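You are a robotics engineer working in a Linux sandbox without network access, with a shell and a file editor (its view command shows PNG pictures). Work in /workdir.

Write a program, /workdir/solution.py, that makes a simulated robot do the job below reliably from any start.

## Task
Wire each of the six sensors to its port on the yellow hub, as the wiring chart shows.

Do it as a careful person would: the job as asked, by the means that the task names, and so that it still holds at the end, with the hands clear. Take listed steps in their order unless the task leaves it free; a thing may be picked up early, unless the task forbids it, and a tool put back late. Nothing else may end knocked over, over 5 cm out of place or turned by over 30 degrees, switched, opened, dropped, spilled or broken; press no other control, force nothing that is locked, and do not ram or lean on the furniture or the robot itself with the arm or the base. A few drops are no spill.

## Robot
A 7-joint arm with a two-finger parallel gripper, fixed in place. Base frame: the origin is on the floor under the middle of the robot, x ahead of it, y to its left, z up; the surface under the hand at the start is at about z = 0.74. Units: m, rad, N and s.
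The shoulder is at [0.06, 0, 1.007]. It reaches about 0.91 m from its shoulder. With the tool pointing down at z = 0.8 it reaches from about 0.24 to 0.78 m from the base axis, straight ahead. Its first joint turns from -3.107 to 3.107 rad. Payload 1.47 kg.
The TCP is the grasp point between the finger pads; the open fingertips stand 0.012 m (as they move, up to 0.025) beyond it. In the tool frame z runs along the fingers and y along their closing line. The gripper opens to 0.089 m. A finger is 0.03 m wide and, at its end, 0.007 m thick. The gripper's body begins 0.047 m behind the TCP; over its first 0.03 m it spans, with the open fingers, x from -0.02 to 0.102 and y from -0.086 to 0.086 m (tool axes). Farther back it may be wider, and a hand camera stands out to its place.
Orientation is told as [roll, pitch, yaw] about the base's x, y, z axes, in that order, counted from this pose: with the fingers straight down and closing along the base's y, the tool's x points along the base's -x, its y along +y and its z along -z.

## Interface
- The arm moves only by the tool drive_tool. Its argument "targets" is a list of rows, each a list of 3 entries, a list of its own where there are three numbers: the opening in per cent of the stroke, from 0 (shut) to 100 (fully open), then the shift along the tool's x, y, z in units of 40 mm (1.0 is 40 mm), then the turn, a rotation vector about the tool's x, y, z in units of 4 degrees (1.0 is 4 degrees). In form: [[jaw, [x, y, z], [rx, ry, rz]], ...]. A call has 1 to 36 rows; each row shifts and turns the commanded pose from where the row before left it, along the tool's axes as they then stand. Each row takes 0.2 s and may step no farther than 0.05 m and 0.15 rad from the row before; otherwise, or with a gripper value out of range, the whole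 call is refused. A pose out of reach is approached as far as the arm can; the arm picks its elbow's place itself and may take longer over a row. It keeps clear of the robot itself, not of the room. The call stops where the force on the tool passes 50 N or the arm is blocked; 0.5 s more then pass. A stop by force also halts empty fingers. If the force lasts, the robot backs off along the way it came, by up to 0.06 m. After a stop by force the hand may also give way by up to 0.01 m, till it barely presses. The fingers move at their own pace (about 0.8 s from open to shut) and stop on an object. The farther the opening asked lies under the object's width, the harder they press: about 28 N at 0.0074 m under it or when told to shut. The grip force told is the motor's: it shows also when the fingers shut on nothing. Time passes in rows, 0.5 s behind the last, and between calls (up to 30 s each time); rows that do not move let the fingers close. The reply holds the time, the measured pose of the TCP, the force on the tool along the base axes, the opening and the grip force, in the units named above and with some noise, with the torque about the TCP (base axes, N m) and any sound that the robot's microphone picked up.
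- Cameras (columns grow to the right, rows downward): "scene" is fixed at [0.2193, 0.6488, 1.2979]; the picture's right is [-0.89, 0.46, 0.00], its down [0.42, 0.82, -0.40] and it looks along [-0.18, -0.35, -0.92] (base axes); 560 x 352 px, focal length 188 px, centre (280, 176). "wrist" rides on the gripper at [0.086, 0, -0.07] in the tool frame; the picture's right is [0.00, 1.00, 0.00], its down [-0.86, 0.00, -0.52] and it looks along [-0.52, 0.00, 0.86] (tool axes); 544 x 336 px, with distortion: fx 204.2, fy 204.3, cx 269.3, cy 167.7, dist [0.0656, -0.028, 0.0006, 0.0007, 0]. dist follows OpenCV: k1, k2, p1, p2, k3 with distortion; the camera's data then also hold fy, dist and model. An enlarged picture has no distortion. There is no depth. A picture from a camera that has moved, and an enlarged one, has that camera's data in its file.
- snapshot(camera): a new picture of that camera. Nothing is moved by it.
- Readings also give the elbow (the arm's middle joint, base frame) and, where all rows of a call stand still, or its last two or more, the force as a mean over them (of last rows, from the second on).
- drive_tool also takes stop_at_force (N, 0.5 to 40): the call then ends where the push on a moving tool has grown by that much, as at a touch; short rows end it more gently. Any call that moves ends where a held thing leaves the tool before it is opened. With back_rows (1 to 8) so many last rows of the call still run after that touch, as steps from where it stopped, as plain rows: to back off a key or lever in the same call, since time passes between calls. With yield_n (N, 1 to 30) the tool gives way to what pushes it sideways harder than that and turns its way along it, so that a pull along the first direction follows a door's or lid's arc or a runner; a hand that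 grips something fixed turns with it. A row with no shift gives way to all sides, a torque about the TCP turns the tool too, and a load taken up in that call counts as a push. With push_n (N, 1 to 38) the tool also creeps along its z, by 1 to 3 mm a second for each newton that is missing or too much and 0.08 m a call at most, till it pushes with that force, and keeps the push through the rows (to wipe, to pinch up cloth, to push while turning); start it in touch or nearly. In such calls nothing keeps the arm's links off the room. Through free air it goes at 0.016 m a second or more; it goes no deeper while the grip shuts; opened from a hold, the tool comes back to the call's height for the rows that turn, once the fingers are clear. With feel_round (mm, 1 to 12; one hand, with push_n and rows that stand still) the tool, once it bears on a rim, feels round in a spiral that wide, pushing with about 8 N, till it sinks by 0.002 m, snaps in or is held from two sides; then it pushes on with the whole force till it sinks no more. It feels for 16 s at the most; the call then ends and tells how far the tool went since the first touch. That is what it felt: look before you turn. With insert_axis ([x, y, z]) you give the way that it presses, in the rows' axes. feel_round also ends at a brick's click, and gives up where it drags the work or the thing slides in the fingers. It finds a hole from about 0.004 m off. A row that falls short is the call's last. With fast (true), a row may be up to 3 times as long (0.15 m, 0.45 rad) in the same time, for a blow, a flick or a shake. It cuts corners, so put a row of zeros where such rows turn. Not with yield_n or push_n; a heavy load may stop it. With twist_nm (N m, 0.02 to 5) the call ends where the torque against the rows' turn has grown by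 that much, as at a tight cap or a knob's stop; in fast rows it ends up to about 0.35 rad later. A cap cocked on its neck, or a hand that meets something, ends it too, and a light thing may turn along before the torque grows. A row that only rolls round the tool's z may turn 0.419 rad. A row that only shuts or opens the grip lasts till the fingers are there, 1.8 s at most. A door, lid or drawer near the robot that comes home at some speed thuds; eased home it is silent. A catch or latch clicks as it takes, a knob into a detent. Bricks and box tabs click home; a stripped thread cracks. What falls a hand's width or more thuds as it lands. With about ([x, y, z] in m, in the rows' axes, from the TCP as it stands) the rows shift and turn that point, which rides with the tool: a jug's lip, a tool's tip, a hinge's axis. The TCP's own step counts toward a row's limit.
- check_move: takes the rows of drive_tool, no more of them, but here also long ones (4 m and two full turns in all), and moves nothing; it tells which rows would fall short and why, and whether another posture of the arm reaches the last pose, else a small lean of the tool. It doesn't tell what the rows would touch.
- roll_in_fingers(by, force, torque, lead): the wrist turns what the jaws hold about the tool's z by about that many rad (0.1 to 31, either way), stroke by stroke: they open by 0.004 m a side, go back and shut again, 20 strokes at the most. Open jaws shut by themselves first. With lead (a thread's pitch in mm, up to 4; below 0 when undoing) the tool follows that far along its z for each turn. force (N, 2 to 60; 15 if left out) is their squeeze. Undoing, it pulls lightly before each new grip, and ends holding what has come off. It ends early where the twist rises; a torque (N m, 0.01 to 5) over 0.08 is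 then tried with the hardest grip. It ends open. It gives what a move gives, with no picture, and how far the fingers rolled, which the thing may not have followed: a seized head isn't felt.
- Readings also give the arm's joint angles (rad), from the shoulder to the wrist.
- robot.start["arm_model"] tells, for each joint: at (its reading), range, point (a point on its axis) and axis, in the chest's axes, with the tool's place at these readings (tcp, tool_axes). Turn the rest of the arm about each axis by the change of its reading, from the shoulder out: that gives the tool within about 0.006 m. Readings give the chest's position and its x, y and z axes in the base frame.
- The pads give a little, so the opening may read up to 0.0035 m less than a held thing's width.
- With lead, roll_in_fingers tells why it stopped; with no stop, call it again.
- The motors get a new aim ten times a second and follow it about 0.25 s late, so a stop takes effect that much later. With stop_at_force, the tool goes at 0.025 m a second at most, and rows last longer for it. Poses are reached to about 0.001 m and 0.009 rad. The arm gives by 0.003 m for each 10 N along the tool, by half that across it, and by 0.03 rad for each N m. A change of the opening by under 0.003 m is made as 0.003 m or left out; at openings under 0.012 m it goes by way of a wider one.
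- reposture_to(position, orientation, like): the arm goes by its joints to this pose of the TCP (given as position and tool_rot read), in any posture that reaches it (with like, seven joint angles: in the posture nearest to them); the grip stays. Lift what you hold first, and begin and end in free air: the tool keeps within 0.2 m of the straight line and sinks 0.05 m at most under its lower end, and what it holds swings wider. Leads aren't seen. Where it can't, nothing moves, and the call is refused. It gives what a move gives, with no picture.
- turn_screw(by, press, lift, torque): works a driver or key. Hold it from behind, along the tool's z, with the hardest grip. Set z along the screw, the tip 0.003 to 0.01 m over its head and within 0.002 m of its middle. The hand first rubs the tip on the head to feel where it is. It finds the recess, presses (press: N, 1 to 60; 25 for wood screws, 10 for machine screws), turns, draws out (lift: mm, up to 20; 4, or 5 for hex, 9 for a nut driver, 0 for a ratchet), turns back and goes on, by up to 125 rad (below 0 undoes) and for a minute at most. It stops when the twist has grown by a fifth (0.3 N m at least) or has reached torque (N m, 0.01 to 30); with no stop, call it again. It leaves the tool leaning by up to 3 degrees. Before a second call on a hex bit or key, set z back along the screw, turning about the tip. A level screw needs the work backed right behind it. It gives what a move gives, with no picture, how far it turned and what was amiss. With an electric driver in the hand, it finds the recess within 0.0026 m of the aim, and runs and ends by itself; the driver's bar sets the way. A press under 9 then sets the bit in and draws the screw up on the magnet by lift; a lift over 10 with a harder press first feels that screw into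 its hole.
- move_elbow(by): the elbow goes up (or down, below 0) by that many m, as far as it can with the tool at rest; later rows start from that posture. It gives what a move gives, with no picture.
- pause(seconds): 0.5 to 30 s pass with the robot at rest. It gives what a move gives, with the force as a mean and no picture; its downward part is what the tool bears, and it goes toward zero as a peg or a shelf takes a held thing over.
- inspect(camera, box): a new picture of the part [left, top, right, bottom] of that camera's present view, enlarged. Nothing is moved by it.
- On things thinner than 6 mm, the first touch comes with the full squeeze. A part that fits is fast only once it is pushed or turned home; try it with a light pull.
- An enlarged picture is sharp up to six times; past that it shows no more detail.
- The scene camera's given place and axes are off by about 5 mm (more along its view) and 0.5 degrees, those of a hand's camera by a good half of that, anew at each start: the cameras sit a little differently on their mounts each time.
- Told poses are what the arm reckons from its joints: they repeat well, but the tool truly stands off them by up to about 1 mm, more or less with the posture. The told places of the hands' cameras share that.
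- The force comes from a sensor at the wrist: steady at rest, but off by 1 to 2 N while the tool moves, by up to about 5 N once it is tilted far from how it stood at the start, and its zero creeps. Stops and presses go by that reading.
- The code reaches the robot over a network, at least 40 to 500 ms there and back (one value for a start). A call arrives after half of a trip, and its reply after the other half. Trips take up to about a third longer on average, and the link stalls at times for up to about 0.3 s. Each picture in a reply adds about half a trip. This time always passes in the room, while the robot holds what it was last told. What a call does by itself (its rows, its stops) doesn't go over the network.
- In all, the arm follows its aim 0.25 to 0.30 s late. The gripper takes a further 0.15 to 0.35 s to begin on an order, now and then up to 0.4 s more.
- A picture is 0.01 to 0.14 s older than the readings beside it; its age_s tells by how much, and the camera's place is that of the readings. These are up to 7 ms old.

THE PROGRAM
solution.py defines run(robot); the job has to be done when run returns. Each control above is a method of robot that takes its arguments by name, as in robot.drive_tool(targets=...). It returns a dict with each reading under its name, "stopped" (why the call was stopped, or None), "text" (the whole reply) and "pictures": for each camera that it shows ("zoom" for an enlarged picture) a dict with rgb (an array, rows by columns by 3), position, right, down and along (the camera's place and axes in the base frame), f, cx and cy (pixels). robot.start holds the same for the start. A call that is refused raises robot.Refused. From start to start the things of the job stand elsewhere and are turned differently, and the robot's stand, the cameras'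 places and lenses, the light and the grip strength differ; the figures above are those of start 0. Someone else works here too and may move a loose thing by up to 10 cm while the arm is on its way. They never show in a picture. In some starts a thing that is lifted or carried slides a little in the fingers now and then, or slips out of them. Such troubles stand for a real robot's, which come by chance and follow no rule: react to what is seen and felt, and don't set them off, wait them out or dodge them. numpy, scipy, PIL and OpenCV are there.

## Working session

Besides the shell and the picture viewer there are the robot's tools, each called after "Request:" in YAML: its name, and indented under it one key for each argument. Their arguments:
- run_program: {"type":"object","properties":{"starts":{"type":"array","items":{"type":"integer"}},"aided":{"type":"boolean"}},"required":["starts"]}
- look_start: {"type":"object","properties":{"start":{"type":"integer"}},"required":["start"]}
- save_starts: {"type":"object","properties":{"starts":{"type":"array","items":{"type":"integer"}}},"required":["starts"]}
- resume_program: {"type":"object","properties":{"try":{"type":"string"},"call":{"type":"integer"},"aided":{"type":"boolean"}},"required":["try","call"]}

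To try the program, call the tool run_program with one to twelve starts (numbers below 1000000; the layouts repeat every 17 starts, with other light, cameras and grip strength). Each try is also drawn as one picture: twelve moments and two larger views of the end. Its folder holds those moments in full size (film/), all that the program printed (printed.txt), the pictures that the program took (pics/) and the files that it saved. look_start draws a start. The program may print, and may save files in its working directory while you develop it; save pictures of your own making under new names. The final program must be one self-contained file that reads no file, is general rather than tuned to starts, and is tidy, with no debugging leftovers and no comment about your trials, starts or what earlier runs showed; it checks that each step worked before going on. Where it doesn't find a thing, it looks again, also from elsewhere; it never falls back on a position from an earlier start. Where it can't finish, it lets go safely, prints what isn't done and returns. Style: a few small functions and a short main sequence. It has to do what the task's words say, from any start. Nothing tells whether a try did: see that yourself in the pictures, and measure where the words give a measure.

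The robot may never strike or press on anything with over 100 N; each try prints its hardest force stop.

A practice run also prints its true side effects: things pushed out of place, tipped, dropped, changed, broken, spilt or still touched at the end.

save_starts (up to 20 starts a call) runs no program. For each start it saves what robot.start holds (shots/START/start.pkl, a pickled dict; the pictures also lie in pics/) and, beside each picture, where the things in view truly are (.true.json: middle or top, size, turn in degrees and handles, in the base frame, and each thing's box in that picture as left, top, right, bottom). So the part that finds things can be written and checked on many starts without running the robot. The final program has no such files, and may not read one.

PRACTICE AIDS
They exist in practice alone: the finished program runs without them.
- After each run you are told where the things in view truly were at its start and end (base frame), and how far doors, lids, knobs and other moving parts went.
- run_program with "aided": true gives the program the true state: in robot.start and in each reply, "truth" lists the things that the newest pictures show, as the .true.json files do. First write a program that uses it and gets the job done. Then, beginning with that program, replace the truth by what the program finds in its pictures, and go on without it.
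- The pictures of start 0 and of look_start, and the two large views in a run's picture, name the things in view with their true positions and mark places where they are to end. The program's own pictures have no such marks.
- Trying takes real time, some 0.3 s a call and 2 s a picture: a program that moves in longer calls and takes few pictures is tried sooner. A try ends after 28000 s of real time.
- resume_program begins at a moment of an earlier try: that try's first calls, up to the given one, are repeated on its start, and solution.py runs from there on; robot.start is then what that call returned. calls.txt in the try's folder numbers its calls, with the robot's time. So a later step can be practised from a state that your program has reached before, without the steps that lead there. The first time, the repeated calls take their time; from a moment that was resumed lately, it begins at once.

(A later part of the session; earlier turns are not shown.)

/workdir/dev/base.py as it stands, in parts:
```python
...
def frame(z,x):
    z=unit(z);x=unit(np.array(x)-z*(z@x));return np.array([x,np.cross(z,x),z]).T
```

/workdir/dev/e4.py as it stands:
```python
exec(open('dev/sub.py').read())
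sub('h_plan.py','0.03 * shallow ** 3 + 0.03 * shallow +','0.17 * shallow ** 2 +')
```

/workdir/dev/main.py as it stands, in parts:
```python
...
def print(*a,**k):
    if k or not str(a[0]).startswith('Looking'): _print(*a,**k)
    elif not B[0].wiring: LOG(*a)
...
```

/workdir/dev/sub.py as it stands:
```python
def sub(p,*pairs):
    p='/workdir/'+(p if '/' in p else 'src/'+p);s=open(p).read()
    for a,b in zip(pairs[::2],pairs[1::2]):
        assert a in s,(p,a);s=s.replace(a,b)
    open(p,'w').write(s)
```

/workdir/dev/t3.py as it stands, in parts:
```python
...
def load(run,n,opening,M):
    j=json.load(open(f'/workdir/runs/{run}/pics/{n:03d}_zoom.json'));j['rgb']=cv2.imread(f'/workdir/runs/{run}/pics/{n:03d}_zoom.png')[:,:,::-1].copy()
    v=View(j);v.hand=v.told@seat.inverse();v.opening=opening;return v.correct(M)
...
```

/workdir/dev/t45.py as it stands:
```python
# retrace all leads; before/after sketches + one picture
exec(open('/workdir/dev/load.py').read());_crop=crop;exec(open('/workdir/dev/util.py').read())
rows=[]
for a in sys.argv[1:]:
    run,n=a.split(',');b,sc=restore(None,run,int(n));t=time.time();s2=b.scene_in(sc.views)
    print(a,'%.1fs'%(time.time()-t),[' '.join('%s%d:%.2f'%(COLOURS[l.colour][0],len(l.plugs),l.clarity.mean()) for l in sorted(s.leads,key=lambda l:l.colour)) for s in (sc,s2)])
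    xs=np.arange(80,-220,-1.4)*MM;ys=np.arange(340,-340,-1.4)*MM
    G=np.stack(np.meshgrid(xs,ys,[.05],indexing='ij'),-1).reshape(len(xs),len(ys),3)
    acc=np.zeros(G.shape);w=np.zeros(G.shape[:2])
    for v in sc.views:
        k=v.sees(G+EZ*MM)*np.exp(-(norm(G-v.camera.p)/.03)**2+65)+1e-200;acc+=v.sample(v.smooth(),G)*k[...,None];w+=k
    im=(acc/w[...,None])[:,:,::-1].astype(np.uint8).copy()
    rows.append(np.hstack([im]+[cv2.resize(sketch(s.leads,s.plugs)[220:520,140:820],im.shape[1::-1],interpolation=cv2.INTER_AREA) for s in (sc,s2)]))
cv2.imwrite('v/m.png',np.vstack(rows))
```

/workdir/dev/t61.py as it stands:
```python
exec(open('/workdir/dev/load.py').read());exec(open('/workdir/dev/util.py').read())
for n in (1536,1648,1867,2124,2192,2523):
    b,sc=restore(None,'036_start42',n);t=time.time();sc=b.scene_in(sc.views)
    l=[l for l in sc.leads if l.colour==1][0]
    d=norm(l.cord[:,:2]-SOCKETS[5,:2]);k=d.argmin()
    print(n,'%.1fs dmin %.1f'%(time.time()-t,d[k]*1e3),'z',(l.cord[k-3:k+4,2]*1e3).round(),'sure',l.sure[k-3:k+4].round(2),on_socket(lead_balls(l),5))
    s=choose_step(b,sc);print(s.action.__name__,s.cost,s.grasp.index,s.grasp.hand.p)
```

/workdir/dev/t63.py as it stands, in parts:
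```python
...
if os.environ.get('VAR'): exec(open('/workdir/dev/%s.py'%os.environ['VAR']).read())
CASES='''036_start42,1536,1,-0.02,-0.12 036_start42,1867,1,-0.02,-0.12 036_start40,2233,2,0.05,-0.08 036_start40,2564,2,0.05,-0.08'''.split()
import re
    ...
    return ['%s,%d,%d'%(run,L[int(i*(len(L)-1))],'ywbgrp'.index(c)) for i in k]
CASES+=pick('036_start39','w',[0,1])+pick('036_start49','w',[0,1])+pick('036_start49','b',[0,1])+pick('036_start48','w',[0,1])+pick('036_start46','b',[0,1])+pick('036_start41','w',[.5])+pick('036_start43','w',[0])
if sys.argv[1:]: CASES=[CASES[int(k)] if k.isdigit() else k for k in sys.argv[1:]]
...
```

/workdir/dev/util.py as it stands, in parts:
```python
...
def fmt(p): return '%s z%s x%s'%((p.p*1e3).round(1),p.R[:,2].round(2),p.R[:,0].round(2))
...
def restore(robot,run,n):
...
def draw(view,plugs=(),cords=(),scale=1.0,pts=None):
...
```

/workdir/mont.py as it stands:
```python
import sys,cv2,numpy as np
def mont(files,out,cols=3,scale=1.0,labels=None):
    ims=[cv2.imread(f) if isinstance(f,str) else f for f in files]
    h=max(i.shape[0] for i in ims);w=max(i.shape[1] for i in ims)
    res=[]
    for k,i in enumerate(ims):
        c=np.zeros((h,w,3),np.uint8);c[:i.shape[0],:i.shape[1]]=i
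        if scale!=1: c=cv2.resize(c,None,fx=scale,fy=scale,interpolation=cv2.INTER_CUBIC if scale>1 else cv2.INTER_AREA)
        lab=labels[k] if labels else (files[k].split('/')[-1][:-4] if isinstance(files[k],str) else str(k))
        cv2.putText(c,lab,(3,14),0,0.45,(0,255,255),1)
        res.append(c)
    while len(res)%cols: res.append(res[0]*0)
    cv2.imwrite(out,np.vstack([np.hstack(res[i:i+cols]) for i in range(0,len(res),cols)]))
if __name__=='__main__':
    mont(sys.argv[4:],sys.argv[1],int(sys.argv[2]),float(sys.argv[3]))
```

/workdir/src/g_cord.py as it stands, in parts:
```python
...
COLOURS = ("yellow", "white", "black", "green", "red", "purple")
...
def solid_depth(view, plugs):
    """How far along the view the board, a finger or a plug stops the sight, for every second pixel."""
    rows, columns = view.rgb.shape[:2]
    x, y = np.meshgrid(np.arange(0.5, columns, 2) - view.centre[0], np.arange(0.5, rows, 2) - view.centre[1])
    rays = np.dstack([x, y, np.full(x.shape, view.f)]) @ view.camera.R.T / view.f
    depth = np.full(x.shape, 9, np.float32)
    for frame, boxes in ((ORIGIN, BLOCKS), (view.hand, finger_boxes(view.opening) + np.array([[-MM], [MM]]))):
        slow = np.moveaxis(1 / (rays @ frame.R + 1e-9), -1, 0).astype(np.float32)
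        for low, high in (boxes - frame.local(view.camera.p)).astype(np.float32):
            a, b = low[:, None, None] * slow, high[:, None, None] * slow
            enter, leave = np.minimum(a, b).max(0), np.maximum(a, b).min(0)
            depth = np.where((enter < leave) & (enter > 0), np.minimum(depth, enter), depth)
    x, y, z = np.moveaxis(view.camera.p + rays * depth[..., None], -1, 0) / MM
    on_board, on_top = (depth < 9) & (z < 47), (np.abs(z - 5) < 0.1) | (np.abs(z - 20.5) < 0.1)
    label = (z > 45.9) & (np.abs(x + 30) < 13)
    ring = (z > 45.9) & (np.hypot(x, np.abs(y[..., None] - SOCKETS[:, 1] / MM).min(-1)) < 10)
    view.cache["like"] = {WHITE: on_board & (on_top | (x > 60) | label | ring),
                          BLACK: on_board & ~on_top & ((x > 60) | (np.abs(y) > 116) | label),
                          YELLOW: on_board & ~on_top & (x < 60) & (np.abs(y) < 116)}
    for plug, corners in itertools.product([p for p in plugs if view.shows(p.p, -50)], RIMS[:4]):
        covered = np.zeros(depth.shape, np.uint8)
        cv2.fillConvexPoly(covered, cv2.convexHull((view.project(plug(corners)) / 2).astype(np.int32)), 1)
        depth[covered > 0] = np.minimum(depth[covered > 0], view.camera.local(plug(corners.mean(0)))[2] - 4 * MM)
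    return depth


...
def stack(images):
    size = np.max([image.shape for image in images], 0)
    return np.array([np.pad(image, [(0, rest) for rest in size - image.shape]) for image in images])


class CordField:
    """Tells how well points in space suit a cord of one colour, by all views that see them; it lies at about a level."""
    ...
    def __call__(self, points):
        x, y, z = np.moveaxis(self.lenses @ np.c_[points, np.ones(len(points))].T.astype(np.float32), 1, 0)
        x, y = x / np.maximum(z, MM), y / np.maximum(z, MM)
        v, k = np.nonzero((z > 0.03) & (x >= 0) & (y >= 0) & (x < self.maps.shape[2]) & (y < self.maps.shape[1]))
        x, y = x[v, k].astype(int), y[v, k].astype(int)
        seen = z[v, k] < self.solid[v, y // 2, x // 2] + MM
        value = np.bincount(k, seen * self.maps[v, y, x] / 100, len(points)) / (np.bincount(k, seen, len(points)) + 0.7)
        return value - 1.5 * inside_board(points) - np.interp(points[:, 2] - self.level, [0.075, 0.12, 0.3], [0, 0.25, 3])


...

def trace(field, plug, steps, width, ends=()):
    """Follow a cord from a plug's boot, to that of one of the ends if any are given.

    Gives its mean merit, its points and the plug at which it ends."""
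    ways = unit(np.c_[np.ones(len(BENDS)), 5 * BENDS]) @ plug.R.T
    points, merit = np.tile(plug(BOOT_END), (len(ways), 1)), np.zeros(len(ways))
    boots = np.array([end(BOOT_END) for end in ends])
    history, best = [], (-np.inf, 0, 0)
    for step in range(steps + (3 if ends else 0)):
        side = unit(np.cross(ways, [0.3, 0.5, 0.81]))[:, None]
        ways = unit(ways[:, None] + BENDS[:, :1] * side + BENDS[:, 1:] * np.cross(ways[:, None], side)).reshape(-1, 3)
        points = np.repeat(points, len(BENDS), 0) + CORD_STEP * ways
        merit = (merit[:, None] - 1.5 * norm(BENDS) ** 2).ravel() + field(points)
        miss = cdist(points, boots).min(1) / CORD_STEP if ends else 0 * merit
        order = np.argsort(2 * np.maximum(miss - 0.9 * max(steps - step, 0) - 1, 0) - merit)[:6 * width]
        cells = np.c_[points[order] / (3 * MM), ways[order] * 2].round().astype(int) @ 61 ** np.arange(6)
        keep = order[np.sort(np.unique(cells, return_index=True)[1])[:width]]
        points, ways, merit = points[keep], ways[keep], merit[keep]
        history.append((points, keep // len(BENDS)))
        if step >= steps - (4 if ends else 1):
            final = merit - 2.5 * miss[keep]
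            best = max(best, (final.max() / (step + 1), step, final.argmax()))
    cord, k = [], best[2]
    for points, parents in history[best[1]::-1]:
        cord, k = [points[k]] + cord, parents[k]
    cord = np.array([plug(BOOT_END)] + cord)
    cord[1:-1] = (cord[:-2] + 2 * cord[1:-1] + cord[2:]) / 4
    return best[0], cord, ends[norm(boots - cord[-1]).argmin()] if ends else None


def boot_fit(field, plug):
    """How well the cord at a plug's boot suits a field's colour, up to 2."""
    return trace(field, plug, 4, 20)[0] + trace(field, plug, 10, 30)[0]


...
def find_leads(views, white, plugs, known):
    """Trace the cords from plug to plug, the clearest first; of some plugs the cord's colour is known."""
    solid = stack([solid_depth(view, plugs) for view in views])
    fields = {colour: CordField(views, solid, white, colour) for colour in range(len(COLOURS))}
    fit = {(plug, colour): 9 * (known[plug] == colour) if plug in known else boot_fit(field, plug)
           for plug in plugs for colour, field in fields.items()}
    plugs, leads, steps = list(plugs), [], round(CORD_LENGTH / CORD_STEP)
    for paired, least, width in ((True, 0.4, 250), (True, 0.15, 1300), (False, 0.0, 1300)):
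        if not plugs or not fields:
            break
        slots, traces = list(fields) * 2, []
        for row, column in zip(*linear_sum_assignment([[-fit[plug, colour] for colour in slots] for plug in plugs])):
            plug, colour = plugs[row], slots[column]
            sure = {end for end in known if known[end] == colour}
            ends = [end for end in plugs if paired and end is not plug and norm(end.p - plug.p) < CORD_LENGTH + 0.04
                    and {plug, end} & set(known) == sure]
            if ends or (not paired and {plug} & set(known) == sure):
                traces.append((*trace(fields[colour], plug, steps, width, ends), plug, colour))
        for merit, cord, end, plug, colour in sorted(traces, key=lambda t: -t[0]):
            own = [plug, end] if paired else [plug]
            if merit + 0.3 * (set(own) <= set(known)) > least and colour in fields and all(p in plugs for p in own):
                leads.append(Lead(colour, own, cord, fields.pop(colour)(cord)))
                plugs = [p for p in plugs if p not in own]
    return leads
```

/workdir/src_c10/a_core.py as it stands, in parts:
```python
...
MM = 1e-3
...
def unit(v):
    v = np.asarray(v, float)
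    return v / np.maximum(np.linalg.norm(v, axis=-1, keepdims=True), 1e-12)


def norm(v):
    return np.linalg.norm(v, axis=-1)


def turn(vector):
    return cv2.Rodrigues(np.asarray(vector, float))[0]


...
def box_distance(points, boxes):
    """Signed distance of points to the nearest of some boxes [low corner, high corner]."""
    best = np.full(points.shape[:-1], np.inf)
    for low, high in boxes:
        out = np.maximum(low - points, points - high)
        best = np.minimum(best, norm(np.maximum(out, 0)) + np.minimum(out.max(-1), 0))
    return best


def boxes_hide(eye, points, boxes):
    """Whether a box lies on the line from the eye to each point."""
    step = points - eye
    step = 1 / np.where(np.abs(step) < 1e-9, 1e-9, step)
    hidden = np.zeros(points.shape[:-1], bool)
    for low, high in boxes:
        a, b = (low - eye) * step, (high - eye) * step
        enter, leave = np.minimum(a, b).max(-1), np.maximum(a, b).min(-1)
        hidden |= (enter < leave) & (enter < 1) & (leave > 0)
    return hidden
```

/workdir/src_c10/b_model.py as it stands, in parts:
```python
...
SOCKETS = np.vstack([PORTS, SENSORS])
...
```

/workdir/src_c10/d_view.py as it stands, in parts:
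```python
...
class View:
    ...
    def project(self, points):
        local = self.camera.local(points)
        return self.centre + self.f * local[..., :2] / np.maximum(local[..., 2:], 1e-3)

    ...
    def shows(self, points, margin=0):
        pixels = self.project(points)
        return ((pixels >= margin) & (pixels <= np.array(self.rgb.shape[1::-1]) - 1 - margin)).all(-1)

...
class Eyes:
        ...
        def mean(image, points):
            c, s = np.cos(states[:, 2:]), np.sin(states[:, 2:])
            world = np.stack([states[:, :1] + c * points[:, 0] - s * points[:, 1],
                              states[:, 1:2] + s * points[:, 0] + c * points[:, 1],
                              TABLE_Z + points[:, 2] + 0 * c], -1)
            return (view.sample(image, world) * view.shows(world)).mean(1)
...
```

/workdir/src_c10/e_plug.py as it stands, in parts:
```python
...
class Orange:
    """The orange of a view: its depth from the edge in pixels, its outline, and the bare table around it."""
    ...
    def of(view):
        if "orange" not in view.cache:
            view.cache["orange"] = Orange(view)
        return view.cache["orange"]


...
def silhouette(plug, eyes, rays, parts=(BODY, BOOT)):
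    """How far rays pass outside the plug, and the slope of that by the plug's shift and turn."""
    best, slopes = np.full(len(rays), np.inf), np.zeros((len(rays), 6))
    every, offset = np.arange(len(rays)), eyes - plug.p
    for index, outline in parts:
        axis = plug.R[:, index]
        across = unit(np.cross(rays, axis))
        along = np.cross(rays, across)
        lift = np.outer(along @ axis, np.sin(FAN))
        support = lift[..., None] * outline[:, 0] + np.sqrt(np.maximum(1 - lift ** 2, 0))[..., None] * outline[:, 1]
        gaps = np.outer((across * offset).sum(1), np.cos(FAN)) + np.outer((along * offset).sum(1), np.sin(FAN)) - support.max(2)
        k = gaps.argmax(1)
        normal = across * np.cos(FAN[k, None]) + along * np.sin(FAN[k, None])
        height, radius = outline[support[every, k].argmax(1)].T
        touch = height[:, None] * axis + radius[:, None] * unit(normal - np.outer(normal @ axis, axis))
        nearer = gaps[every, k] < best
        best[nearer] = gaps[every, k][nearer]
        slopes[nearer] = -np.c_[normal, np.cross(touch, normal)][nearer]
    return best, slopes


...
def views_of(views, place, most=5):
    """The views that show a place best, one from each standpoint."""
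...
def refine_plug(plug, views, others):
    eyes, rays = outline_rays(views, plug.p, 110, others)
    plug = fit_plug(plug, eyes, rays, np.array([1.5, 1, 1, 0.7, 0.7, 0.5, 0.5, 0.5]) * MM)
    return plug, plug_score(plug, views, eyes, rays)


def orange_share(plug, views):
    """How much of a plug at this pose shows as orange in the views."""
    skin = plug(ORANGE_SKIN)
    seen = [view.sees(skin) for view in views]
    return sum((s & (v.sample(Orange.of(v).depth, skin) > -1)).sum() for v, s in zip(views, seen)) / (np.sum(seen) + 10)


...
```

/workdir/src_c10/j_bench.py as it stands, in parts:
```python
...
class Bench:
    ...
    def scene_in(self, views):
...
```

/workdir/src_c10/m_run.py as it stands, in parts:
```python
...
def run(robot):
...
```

```bash
cd /workdir && cat > dev/t67.py <<'E'
exec(open('/workdir/dev/load.py').read());exec(open('/workdir/dev/util.py').read())
import cProfile,pstats
b,sc=restore(None,'036_start42',1536)
cProfile.run('s=b.scene_in(sc.views)','/tmp/prof');pstats.Stats('/tmp/prof').sort_stats('tottime').print_stats(14)
print(' '.join('%s%d:%.2f'%(COLOURS[l.colour][0],len(l.plugs),l.clarity.mean()) for l in s.leads))
E
python3 dev/t67.py | cut -c1-130 | grep -v '^$'
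```

```text
Fri Dec 25 15:48:54 2026    /tmp/prof
         3273546 function calls (3272994 primitive calls) in 16.187 seconds
   Ordered by: internal time
   List reduced from 302 to 14 due to restriction <14>
   ncalls  tottime  percall  cumtime  percall filename:lineno(function)
   143570    4.463    0.000    4.463    0.000 {method 'reduce' of 'numpy.ufunc' objects}
     1126    3.248    0.003    4.204    0.004 /workdir/src/g_cord.py:89(__call__)
     3516    1.200    0.000    3.943    0.001 /workdir/src/e_plug.py:37(silhouette)
     6882    0.617    0.000    1.560    0.000 /workdir/src/a_core.py:98(boxes_hide)
     1164    0.578    0.000    0.578    0.000 {method 'nonzero' of 'numpy.ndarray' objects}
       38    0.569    0.015    2.501    0.066 /workdir/src/g_cord.py:33(solid_depth)
      532    0.525    0.001    0.525    0.001 {distanceTransform}
       38    0.513    0.013    5.747    0.151 /workdir/src/g_cord.py:107(trace)
     2287    0.230    0.000    0.230    0.000 {method 'argsort' of 'numpy.ndarray' objects}
      952    0.227    0.000    0.227    0.000 {built-in method scipy.spatial._distance_pybind.cdist_euclidean}
      228    0.205    0.001    1.027    0.005 /workdir/src/g_cord.py:59(cord_map)
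b2:0.79 p2:0.71 y2:0.61 g2:0.59 r2:0.57 w2:0.20
```

```bash
cd /workdir && python3 - <<'E'
exec(open('dev/sub.py').read())
sub('e_plug.py',
'''        support = lift[..., None] * outline[:, 0] + np.sqrt(np.maximum(1 - lift ** 2, 0))[..., None] * outline[:, 1]
''','''        support = np.tensordot(outline, [lift, np.sqrt(np.maximum(1 - lift ** 2, 0))], 1)
''','support.max(2)','support.max(0)','outline[support[every, k].argmax(1)]','outline[support[:, every, k].argmax(0)]')
sub('a_core.py',
'''def norm(v):
    return np.linalg.norm(v, axis=-1)
''','''def norm(v):
    return np.sqrt(np.einsum("...i,...i", v, v))


def largest(v):
    return np.maximum(np.maximum(v[..., 0], v[..., 1]), v[..., 2])
''',
'return v / np.maximum(np.linalg.norm(v, axis=-1, keepdims=True), 1e-12)','return v / np.maximum(norm(v), 1e-12)[..., None]',
'np.minimum(out.max(-1), 0))','np.minimum(largest(out), 0))',
'enter, leave = np.minimum(a, b).max(-1), np.maximum(a, b).min(-1)','enter, leave = largest(np.minimum(a, b)), -largest(-np.maximum(a, b))')
sub('g_cord.py',
'slow = np.moveaxis(1 / (rays @ frame.R + 1e-9), -1, 0).astype(np.float32)','slow = np.moveaxis(1 / (rays @ frame.R + 1e-9), -1, 0).astype(np.float32, order="C")',
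'np.abs(y[..., None] - SOCKETS[:, 1] / MM).min(-1)','np.abs(y - SOCKETS[:, 1, None, None] / MM).min(0)',
'''        x, y = x / np.maximum(z, MM), y / np.maximum(z, MM)
        v, k = np.nonzero((z > 0.03) & (x >= 0) & (y >= 0) & (x < self.maps.shape[2]) & (y < self.maps.shape[1]))
        x, y = x[v, k].astype(int), y[v, k].astype(int)
        seen = z[v, k] < self.solid[v, y // 2, x // 2] + MM
''','''        rows, columns = self.maps.shape[1:]
        shown = (z > 0.03) & (x >= 0) & (y >= 0) & (x < (columns - 0.1) * z) & (y < (rows - 0.1) * z)
        (v, k), z = np.divmod(np.flatnonzero(shown), len(points)), z[shown]
        x, y = (x[shown] / z).astype(int), (y[shown] / z).astype(int)
        seen = z < self.solid[v, y // 2, x // 2] + MM
''')
E
python3 dev/t67.py | cut -c1-130 | grep -v '^$'
```

```text
Fri Dec 25 15:49:26 2026    /tmp/prof
         3282026 function calls (3281474 primitive calls) in 9.437 seconds
   Ordered by: internal time
   List reduced from 310 to 14 due to restriction <14>
   ncalls  tottime  percall  cumtime  percall filename:lineno(function)
     1126    2.560    0.002    3.021    0.003 /workdir/src/g_cord.py:89(__call__)
     6882    0.620    0.000    0.787    0.000 /workdir/src/a_core.py:102(boxes_hide)
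     3516    0.511    0.000    2.030    0.001 /workdir/src/e_plug.py:37(silhouette)
      532    0.511    0.001    0.511    0.001 {distanceTransform}
       38    0.443    0.012    4.327    0.114 /workdir/src/g_cord.py:108(trace)
    31290    0.256    0.000    0.256    0.000 {method 'reduce' of 'numpy.ufunc' objects}
      952    0.227    0.000    0.227    0.000 {built-in method scipy.spatial._distance_pybind.cdist_euclidean}
     2287    0.216    0.000    0.216    0.000 {method 'argsort' of 'numpy.ndarray' objects}
       38    0.165    0.004    0.229    0.006 /workdir/src/g_cord.py:33(solid_depth)
    89806    0.165    0.000    0.165    0.000 /workdir/src/a_core.py:26(largest)
b2:0.79 p2:0.71 y2:0.61 g2:0.63 r2:0.57 w2:0.10
```

```bash
cd /workdir && cat > dev/t68.py <<'E'
# beam variants on hard traces
exec(open('/workdir/dev/load.py').read());exec(open('/workdir/dev/util.py').read())
import inspect
src=open('/workdir/src/g_cord.py').read();src=src[src.index('def trace('):src.index('def boot_fit')]
def variant(cell,dirq,pool):
    g=dict(globals());exec(src.replace('(3 * MM), ways[order] * 2]','(%g * MM), ways[order] * %g]'%(cell,dirq)).replace('6 * width','%d * width'%pool),g);return g['trace']
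V=eval(sys.argv[1])
C=[('036_start42',n,1) for n in (1536,1648,1867,2124,2523,2839)]+[('036_start40',2233,2),('036_start40',2947,2),('036_start49',928,1),('036_start49',2918,1),('036_start41',1845,1),('036_start48',2879,1),('036_start46',2437,4)]
T=np.zeros(len(V));S=[]
for run,n,col in C:
    b,sc=restore(None,run,n);solid=stack([solid_depth(v,sc.plugs) for v in sc.views]);F=CordField(sc.views,solid,b.white,col)
    own=[p for s,p in b.seated.items() if b.colours[s]==col] or [p for p in sc.plugs if p not in b.seated.values()][:1]
    out=[]
    for k,(w,*v) in enumerate(V):
        t=time.time();f=variant(*v);out.append([f(F,p,65,w,[q for q in own if q is not p])[0] for p in own]);T[k]+=time.time()-t
    print(run,n,' | '.join(' '.join('%5.2f'%x for x in (o*2)[:2]) for o in out),flush=True);S.append([[max(o),np.mean(o)] for o in out])
print(V,'\n',np.mean(S,0).round(3).tolist(),(T/len(C)).round(1))
E
python3 dev/t68.py "[(250,3,2,6),(1300,3,2,6),(250,5,1.3,15),(700,5,1.3,15)]" > /tmp/o1 & python3 dev/t68.py "[(700,4,2,15),(700,6,2,19),(700,4,1,19),(700,7,1,19)]"; wait; cat /tmp/o1
```

```text
036_start42 1536  0.03  0.21 |  0.00  0.20 |  0.14  0.03 |  0.12  0.15
036_start42 1648 -0.00  0.16 |  0.12  0.16 |  0.13  0.15 |  0.11  0.11
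036_start42 1867  0.07  0.08 |  0.20  0.20 |  0.16  0.17 |  0.13  0.14
036_start42 2124  0.10  0.02 |  0.22  0.22 |  0.11  0.23 |  0.13 -0.02
036_start42 2523  0.05  0.06 |  0.25  0.15 |  0.25  0.20 |  0.19  0.18
036_start42 2839  0.07  0.21 |  0.11  0.04 |  0.17  0.17 |  0.19  0.12
036_start40 2233  0.46  0.46 |  0.40  0.40 |  0.42  0.42 |  0.40  0.40
036_start40 2947  0.40  0.40 |  0.47  0.47 |  0.46  0.46 |  0.40  0.40
036_start49 928  0.38  0.39 |  0.38  0.38 |  0.38  0.36 |  0.34  0.33
036_start49 2918  0.04  0.37 |  0.37  0.37 |  0.34  0.37 |  0.34  0.35
036_start41 1845  0.26  0.25 |  0.25  0.24 |  0.25  0.22 |  0.22  0.19
036_start48 2879  0.05  0.06 |  0.04  0.04 |  0.03  0.03 | -0.01  0.01
036_start46 2437  0.18  0.15 |  0.17  0.17 |  0.12  0.14 |  0.10  0.11
[(700, 4, 2, 15), (700, 6, 2, 19), (700, 4, 1, 19), (700, 7, 1, 19)] 
 [[0.227, 0.189], [0.248, 0.231], [0.243, 0.227], [0.21, 0.197]] [1.1 1.2 1.1 1.1]
036_start42 1536  0.01  0.02 |  0.02  0.01 |  0.00 -0.03 |  0.16  0.01
036_start42 1648 -0.01 -0.01 |  0.01  0.18 | -0.03  0.14 |  0.15  0.14
036_start42 1867  0.04  0.00 |  0.05  0.21 |  0.03  0.18 |  0.18  0.17
036_start42 2124 -0.02 -0.02 |  0.09  0.23 | -0.01 -0.01 |  0.21  0.21
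036_start42 2523  0.07 -0.03 |  0.25  0.18 |  0.23  0.03 |  0.22  0.14
036_start42 2839  0.07  0.16 |  0.09  0.05 |  0.06  0.03 |  0.21  0.18
036_start40 2233  0.01  0.01 |  0.44  0.44 |  0.35  0.35 |  0.40  0.40
036_start40 2947  0.04  0.04 |  0.39  0.39 |  0.30  0.30 |  0.41  0.41
036_start49 928  0.06  0.07 |  0.40  0.38 |  0.37  0.37 |  0.37  0.35
036_start49 2918  0.04 -0.00 |  0.41  0.38 |  0.34  0.35 |  0.36  0.38
036_start41 1845  0.18 -0.01 |  0.27  0.27 |  0.24  0.19 |  0.23  0.21
036_start48 2879  0.02  0.07 |  0.06  0.08 |  0.01  0.01 |  0.00  0.03
036_start46 2437  0.19  0.12 |  0.20  0.17 |  0.15  0.13 |  0.14  0.14
[(250, 3, 2, 6), (1300, 3, 2, 6), (250, 5, 1.3, 15), (700, 5, 1.3, 15)] 
 [[0.066, 0.043], [0.243, 0.218], [0.183, 0.157], [0.239, 0.224]] [0.4 1.9 0.4 1.1]
```

```bash
cd /workdir && python3 - <<'E'
exec(open('dev/sub.py').read())
sub('g_cord.py',
'''    """Follow a cord from a plug's boot, to that of one of the ends if any are given.

''','''    """Follow a cord from a plug's boot, to that of one of the ends if any are given; width is how many ways are kept in mind.

''',
'history, best = [], (-np.inf, 0, 0)','history, best, cell = [], (-np.inf, 0, 0), np.interp(width, [250, 1000], [3, 5.5]) * MM',
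'- merit)[:6 * width]','- merit)',
'points[order] / (3 * MM)','points[order] / cell',
'for paired, least, width in ((True, 0.4, 250), (True, 0.15, 1300), (False, 0.0, 1300)):',
'for paired, least, least_if_known, width in ((True, 0.4, 0.25, 250), (True, 0.15, -0.15, 1000), (False, 0.0, -0.3, 1000)):',
'if merit + 0.3 * (set(own) <= set(known)) > least and colour in fields and all(p in plugs for p in own):',
'if merit > (least_if_known if set(own) <= set(known) else least) and colour in fields and set(own) <= set(plugs):')
E
python3 dev/t61.py > /tmp/o1 & python3 dev/t63.py; wait; cat /tmp/o1
```

```text
036_start42,1536,1,-0.02,-0.12 6.1s y2:0.61 w2:0.16 b2:0.79 g2:0.61 r2:0.57 p2:0.71 | y2:0.61 w2:0.24 b2:0.81 g2:0.63 r2:0.57 p2:0.71 zmax [73]
036_start42,1867,1,-0.02,-0.12 6.1s y2:0.61 w2:0.13 b2:0.71 g2:0.52 r2:0.52 p2:0.73 | y2:0.61 w2:0.28 b2:0.71 g2:0.55 r2:0.55 p2:0.73 zmax [73]
036_start40,2233,2,0.05,-0.08 4.8s y2:0.68 w2:0.48 b1:0.10 g2:0.72 r2:0.50 p2:0.43 | y2:0.68 w2:0.48 b1:0.52 g2:0.72 r2:0.46 p2:0.42 zmax [95]
036_start40,2564,2,0.05,-0.08 4.7s y2:0.70 w2:0.47 b1:0.06 g2:0.72 r2:0.50 p2:0.59 | y2:0.70 w2:0.48 b1:0.58 g2:0.72 r2:0.47 p2:0.42 zmax [93]
036_start39,806,1 6.0s y2:0.57 w2:0.22 b2:0.77 g2:0.82 r2:0.80 p2:0.86 | y2:0.57 w2:0.18 b2:0.77 g2:0.82 r2:0.80 p2:0.85 zmax [111]
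036_start39,2233,1 6.6s y2:0.42 w2:0.24 b2:0.58 g2:0.75 r2:0.61 p2:0.73 | y2:0.42 w2:0.24 b2:0.58 g2:0.75 r2:0.61 p2:0.73 zmax [102]
036_start49,928,1 6.2s y2:0.56 w2:0.23 b2:0.35 g2:0.77 r2:0.83 p2:0.72 | y2:0.55 w2:0.44 b2:0.35 g2:0.77 r2:0.82 p2:0.72 zmax [73]
036_start49,2918,1 7.6s y2:0.53 w2:0.21 g2:0.62 r2:0.76 p2:0.81 | y2:0.54 w2:0.44 b2:0.16 g2:0.62 r2:0.76 p2:0.82 zmax [73]
036_start49,2317,2 8.6s y2:0.54 w2:0.24 b2:0.19 g2:0.62 r2:0.80 p2:0.74 | y2:0.54 w2:0.45 b2:0.19 g2:0.64 r2:0.79 p2:0.71 zmax [72]
036_start49,2918,2 8.3s y2:0.53 w2:0.21 g2:0.62 r2:0.76 p2:0.81 | y2:0.54 w2:0.44 b2:0.16 g2:0.62 r2:0.76 p2:0.82 zmax [72]
036_start48,2049,1 6.7s y2:0.78 w2:0.24 b2:0.35 g2:0.71 r2:0.72 p2:0.72 | y2:0.78 w2:0.25 b2:0.35 g2:0.69 r2:0.71 p2:0.73 zmax [94]
036_start48,2879,1 5.6s y2:0.71 w2:0.15 b2:0.38 g2:0.70 r2:0.80 p2:0.71 | y2:0.71 w2:0.15 b2:0.38 g2:0.71 r2:0.80 p2:0.73 zmax [101]
036_start46,1994,2 5.9s y2:0.36 w2:0.58 b2:0.20 g2:0.80 r2:0.79 p2:0.60 | y2:0.36 w2:0.58 b2:0.22 g2:0.78 r2:0.78 p2:0.60 zmax [74]
036_start46,2437,2 8.2s y2:0.39 w2:0.58 b2:0.21 g2:0.66 r2:0.29 p2:0.57 | y2:0.39 w2:0.57 b2:0.22 g2:0.66 r2:0.36 p2:0.58 zmax [72]
036_start41,1845,1 5.4s y2:0.74 w2:0.13 b2:0.80 g2:0.68 r2:0.51 p2:0.70 | y2:0.73 w2:0.32 b2:0.80 g2:0.67 r2:0.51 p2:0.69 zmax [74]
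036_start43,1351,1 5.3s y2:0.66 w2:0.23 b2:0.64 g2:0.72 r2:0.86 p2:0.83 | y2:0.66 w2:0.23 b2:0.64 g2:0.72 r2:0.86 p2:0.83 zmax [93]
1536 8.5s dmin 1.5 z [46. 47. 47. 49. 50. 51. 51.] sure [0.61 0.48 0.3  0.17 0.23 0.39 0.53] True
pull_aside 1.460066174132589 38 [ 0.0193 -0.115   0.0692]
1648 11.2s dmin 5.8 z [77. 75. 73. 71. 68. 65. 61.] sure [0.03 0.03 0.13 0.07 0.11 0.14 0.23] True
pull_aside 1.4816995009268397 32 [ 0.0084 -0.1175  0.0769]
1867 8.1s dmin 0.3 z [49. 50. 50. 51. 51. 51. 50.] sure [0.54 0.38 0.22 0.19 0.28 0.41 0.56] True
pull_aside 1.1536450963613902 36 [ 0.0164 -0.128   0.0723]
2124 8.4s dmin 3.0 z [52. 53. 53. 53. 53. 53. 52.] sure [0.53 0.38 0.27 0.28 0.37 0.5  0.6 ] True
pull_aside 0.9803582936760217 40 [ 0.0023 -0.1033  0.0738]
2192 7.2s dmin 3.2 z [47. 47. 48. 50. 51. 52. 52.] sure [0.6  0.5  0.35 0.17 0.06 0.05 0.02] True
pull_aside 1.7120246040388378 36 [ 0.0081 -0.1189  0.0733]
2523 8.7s dmin 5.2 z [51. 50. 50. 49. 49. 49. 49.] sure [0.56 0.46 0.34 0.31 0.37 0.52 0.63] True
pull_aside 1.077287927244943 30 [ 0.0194 -0.1282  0.074 ]
```

```bash
cd /workdir && python3 dev/t45.py 036_start41,2342 036_start41,2382 036_start41,2420 036_start41,2654 036_start41,2693 036_start41,2731 036_start41,2840
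```

```text
036_start41,2342 5.9s ['y2:0.68 w2:0.33 b2:0.57 g2:0.66 r2:0.50 p2:0.61', 'y2:0.68 w2:0.36 b2:0.57 g2:0.66 r2:0.48 p2:0.61']
036_start41,2382 5.7s ['y2:0.66 w2:0.32 b2:0.55 g2:0.64 r2:0.42 p2:0.59', 'y2:0.67 w2:0.33 b2:0.54 g2:0.64 r2:0.48 p2:0.59']
036_start41,2420 5.7s ['y2:0.68 w2:0.32 b2:0.65 g2:0.62 r2:0.48 p2:0.62', 'y2:0.69 w2:0.35 b2:0.65 g2:0.62 r2:0.48 p2:0.61']
036_start41,2654 11.8s ['y2:0.73 w2:0.35 b2:0.41 g2:0.66 r2:0.36 p2:0.67', 'y2:0.73 w2:0.35 b2:0.42 g2:0.62 r2:0.36 p2:0.68']
036_start41,2693 8.5s ['y2:0.67 w2:0.32 b2:0.48 g2:0.62 r2:0.34 p2:0.57', 'y2:0.67 w2:0.32 b2:0.46 g2:0.59 r2:0.34 p2:0.57']
036_start41,2731 7.1s ['y2:0.67 w2:0.34 b2:0.25 g2:0.61 r2:0.40 p2:0.62', 'y2:0.67 w2:0.36 b2:0.30 g2:0.59 r2:0.40 p2:0.61']
036_start41,2840 5.1s ['y2:0.66 w2:0.35 b1:0.60 g2:0.66 r2:0.35 p2:0.58', 'y2:0.66 w2:0.35 b1:0.62 g2:0.64 r2:0.36 p2:0.59']
```

View /workdir/v/m.png

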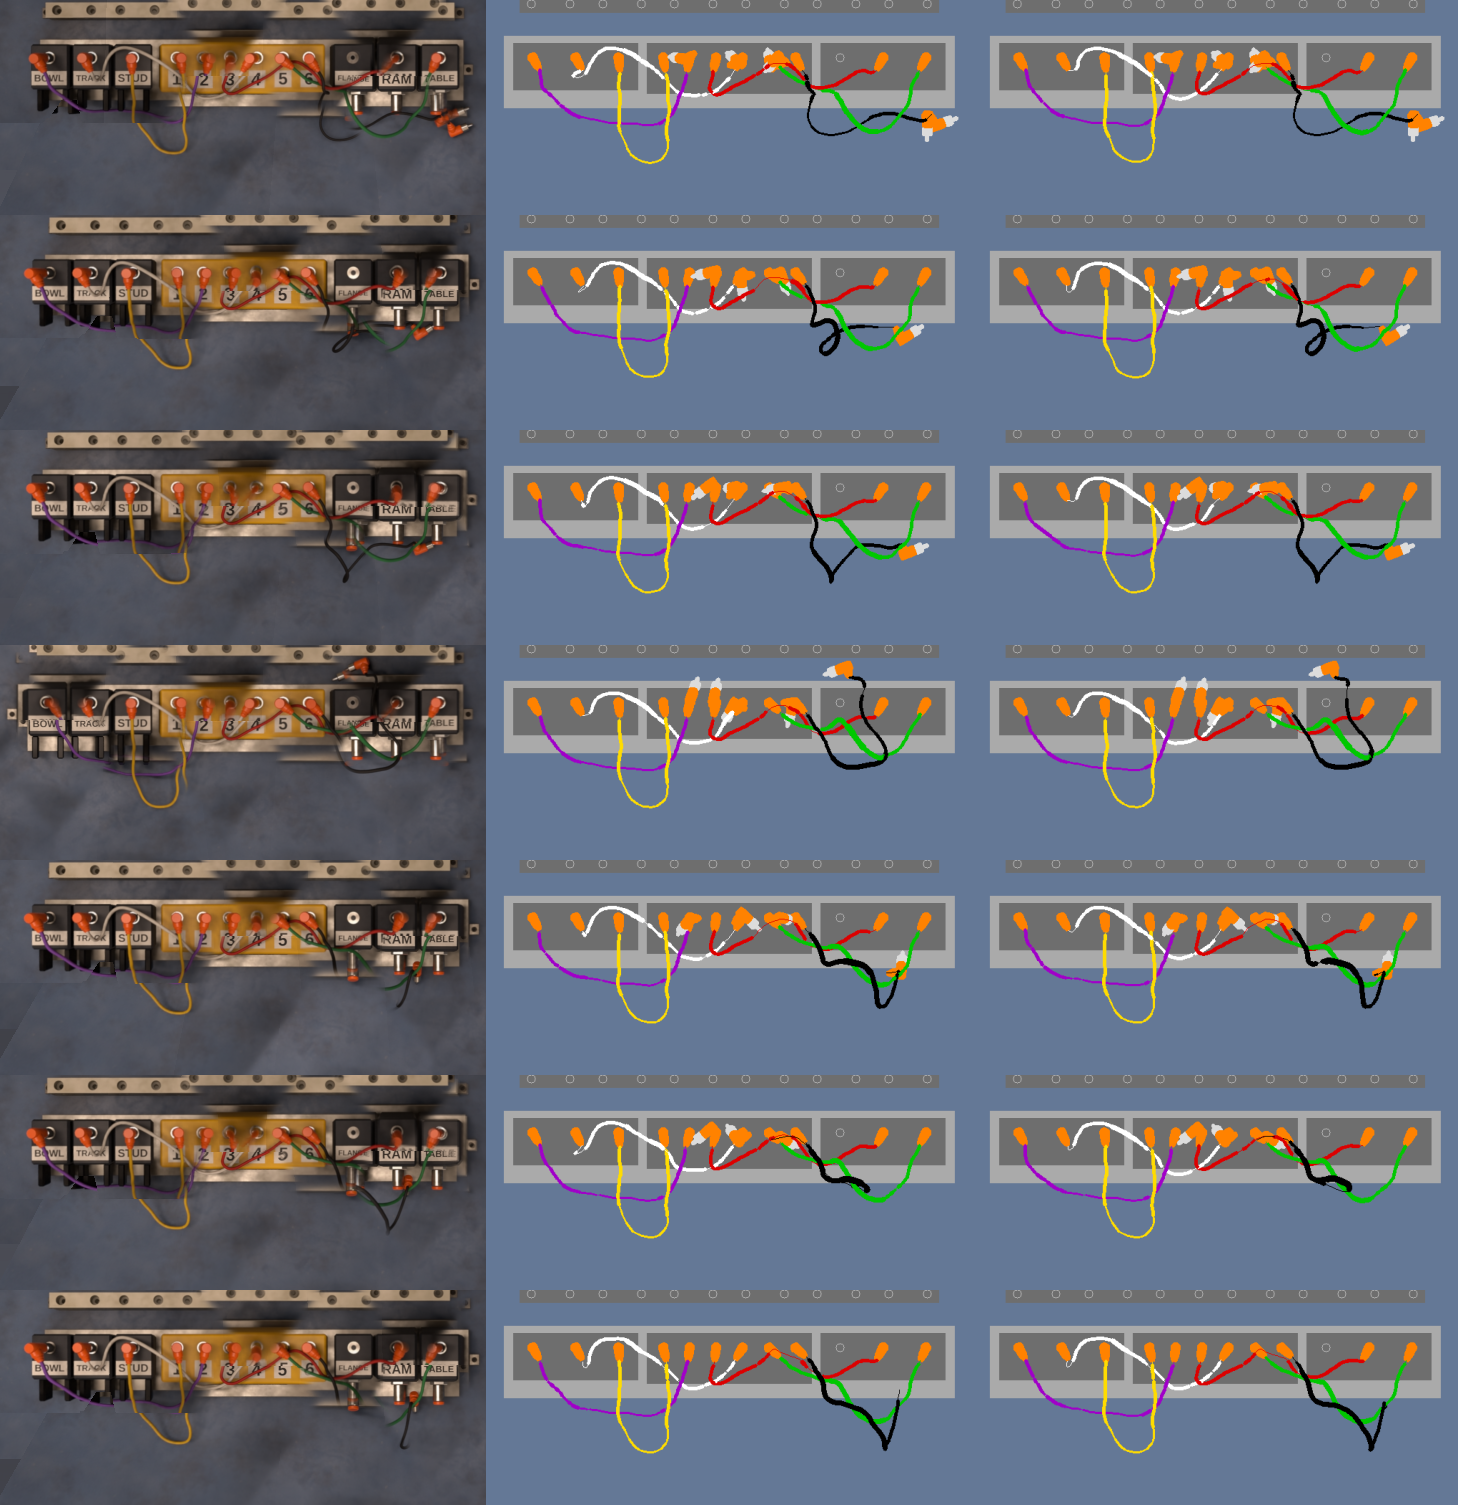

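```bash
cd /workdir && for f in runs/03[56]_start*/log.txt; do echo -n "$(echo $f | cut -d/ -f2 | cut -c5-): "; grep -o "plugs [0-9]*" $f | cut -d' ' -f2 | awk '$1>12{n++; if($1>m)m=$1} END{printf "%d/%d max %d;  ", n,NR,m}'; done; echo; cat > dev/t69.py <<'E'
exec(open('/workdir/dev/load.py').read());_crop=crop;exec(open('/workdir/dev/util.py').read())
rows=[]
for a in sys.argv[1:]:
    run,n=a.split(',');b,sc=restore(None,run,int(n))
    extra=[p for p in sc.plugs if p not in b.seated.values()]
    for p in extra:
        vs=views_of(sc.views,p.p);print(a,fmt(p),'score %.2f'%refine_plug(p,vs,[q for q in sc.plugs if q is not p])[1],'share %.2f'%orange_share(p,vs),any(p in l.plugs for l in sc.leads))
    vs=sorted([v for v in sc.views if v.shows(np.array([0,0,.05]),40)],key=lambda v:norm(v.project(np.array([0,0,.05]))-[272,168]))[:3]
    rows+=[np.hstack([draw(v,extra) for v in vs]),np.hstack([np.dstack([(Orange.of(v).depth>0).astype(np.uint8)*255]*3) for v in vs])]
cv2.imwrite('v/m.png',np.vstack(rows))
E
python3 dev/t69.py 036_start41,2382 036_start41,2731
```

```text
start17: 0/8 max 0;  start18: 0/6 max 0;  start19: 0/8 max 0;  start20: 0/7 max 0;  start21: 0/9 max 0;  start22: 0/8 max 0;  start24: 0/8 max 0;  start26: 0/9 max 0;  start28: 0/9 max 0;  start29: 0/8 max 0;  start34: 0/9 max 0;  start37: 0/8 max 0;  start39: 5/34 max 15;  start40: 6/49 max 14;  start41: 30/44 max 17;  start42: 8/41 max 13;  start43: 0/23 max 0;  start44: 2/30 max 13;  start45: 0/33 max 0;  start46: 5/41 max 13;  start47: 0/26 max 0;  start48: 0/44 max 0;  start49: 25/45 max 14;  start50: 15/23 max 19;  
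036_start41,2382 [ -92.6 -242.6    6.1] z[-0.54  0.84  0.08] x[0.84 0.53 0.13] score 0.75 share 0.83 True
036_start41,2382 [ -5.3 -15.7  83.3] z[0.98 0.14 0.17] x[ 0.15 -0.99 -0.03] score 0.41 share 0.58 False
036_start41,2382 [ -1.5 -72.1 105.1] z[0.84 0.3  0.45] x[ 0.03  0.81 -0.59] score 0.48 share 0.48 False
036_start41,2382 [ 1.8 20.7 94.4] z[ 0.21 -0.93 -0.31] x[-0.2  -0.35  0.91] score 0.55 share 0.58 False
036_start41,2731 [-10.6 -12.4  87.2] z[-0.61 -0.46  0.64] x[ 0.44 -0.87 -0.21] score 0.47 share 0.50 False
036_start41,2731 [ -6.5 -73.5  60.1] z[0.41 0.67 0.62] x[-0.14  0.71 -0.69] score 0.47 share 0.67 True
036_start41,2731 [ 6.2 25.8 93.4] z[ 0.64 -0.76 -0.12] x[-0.46 -0.5   0.73] score 0.52 share 0.55 False
```

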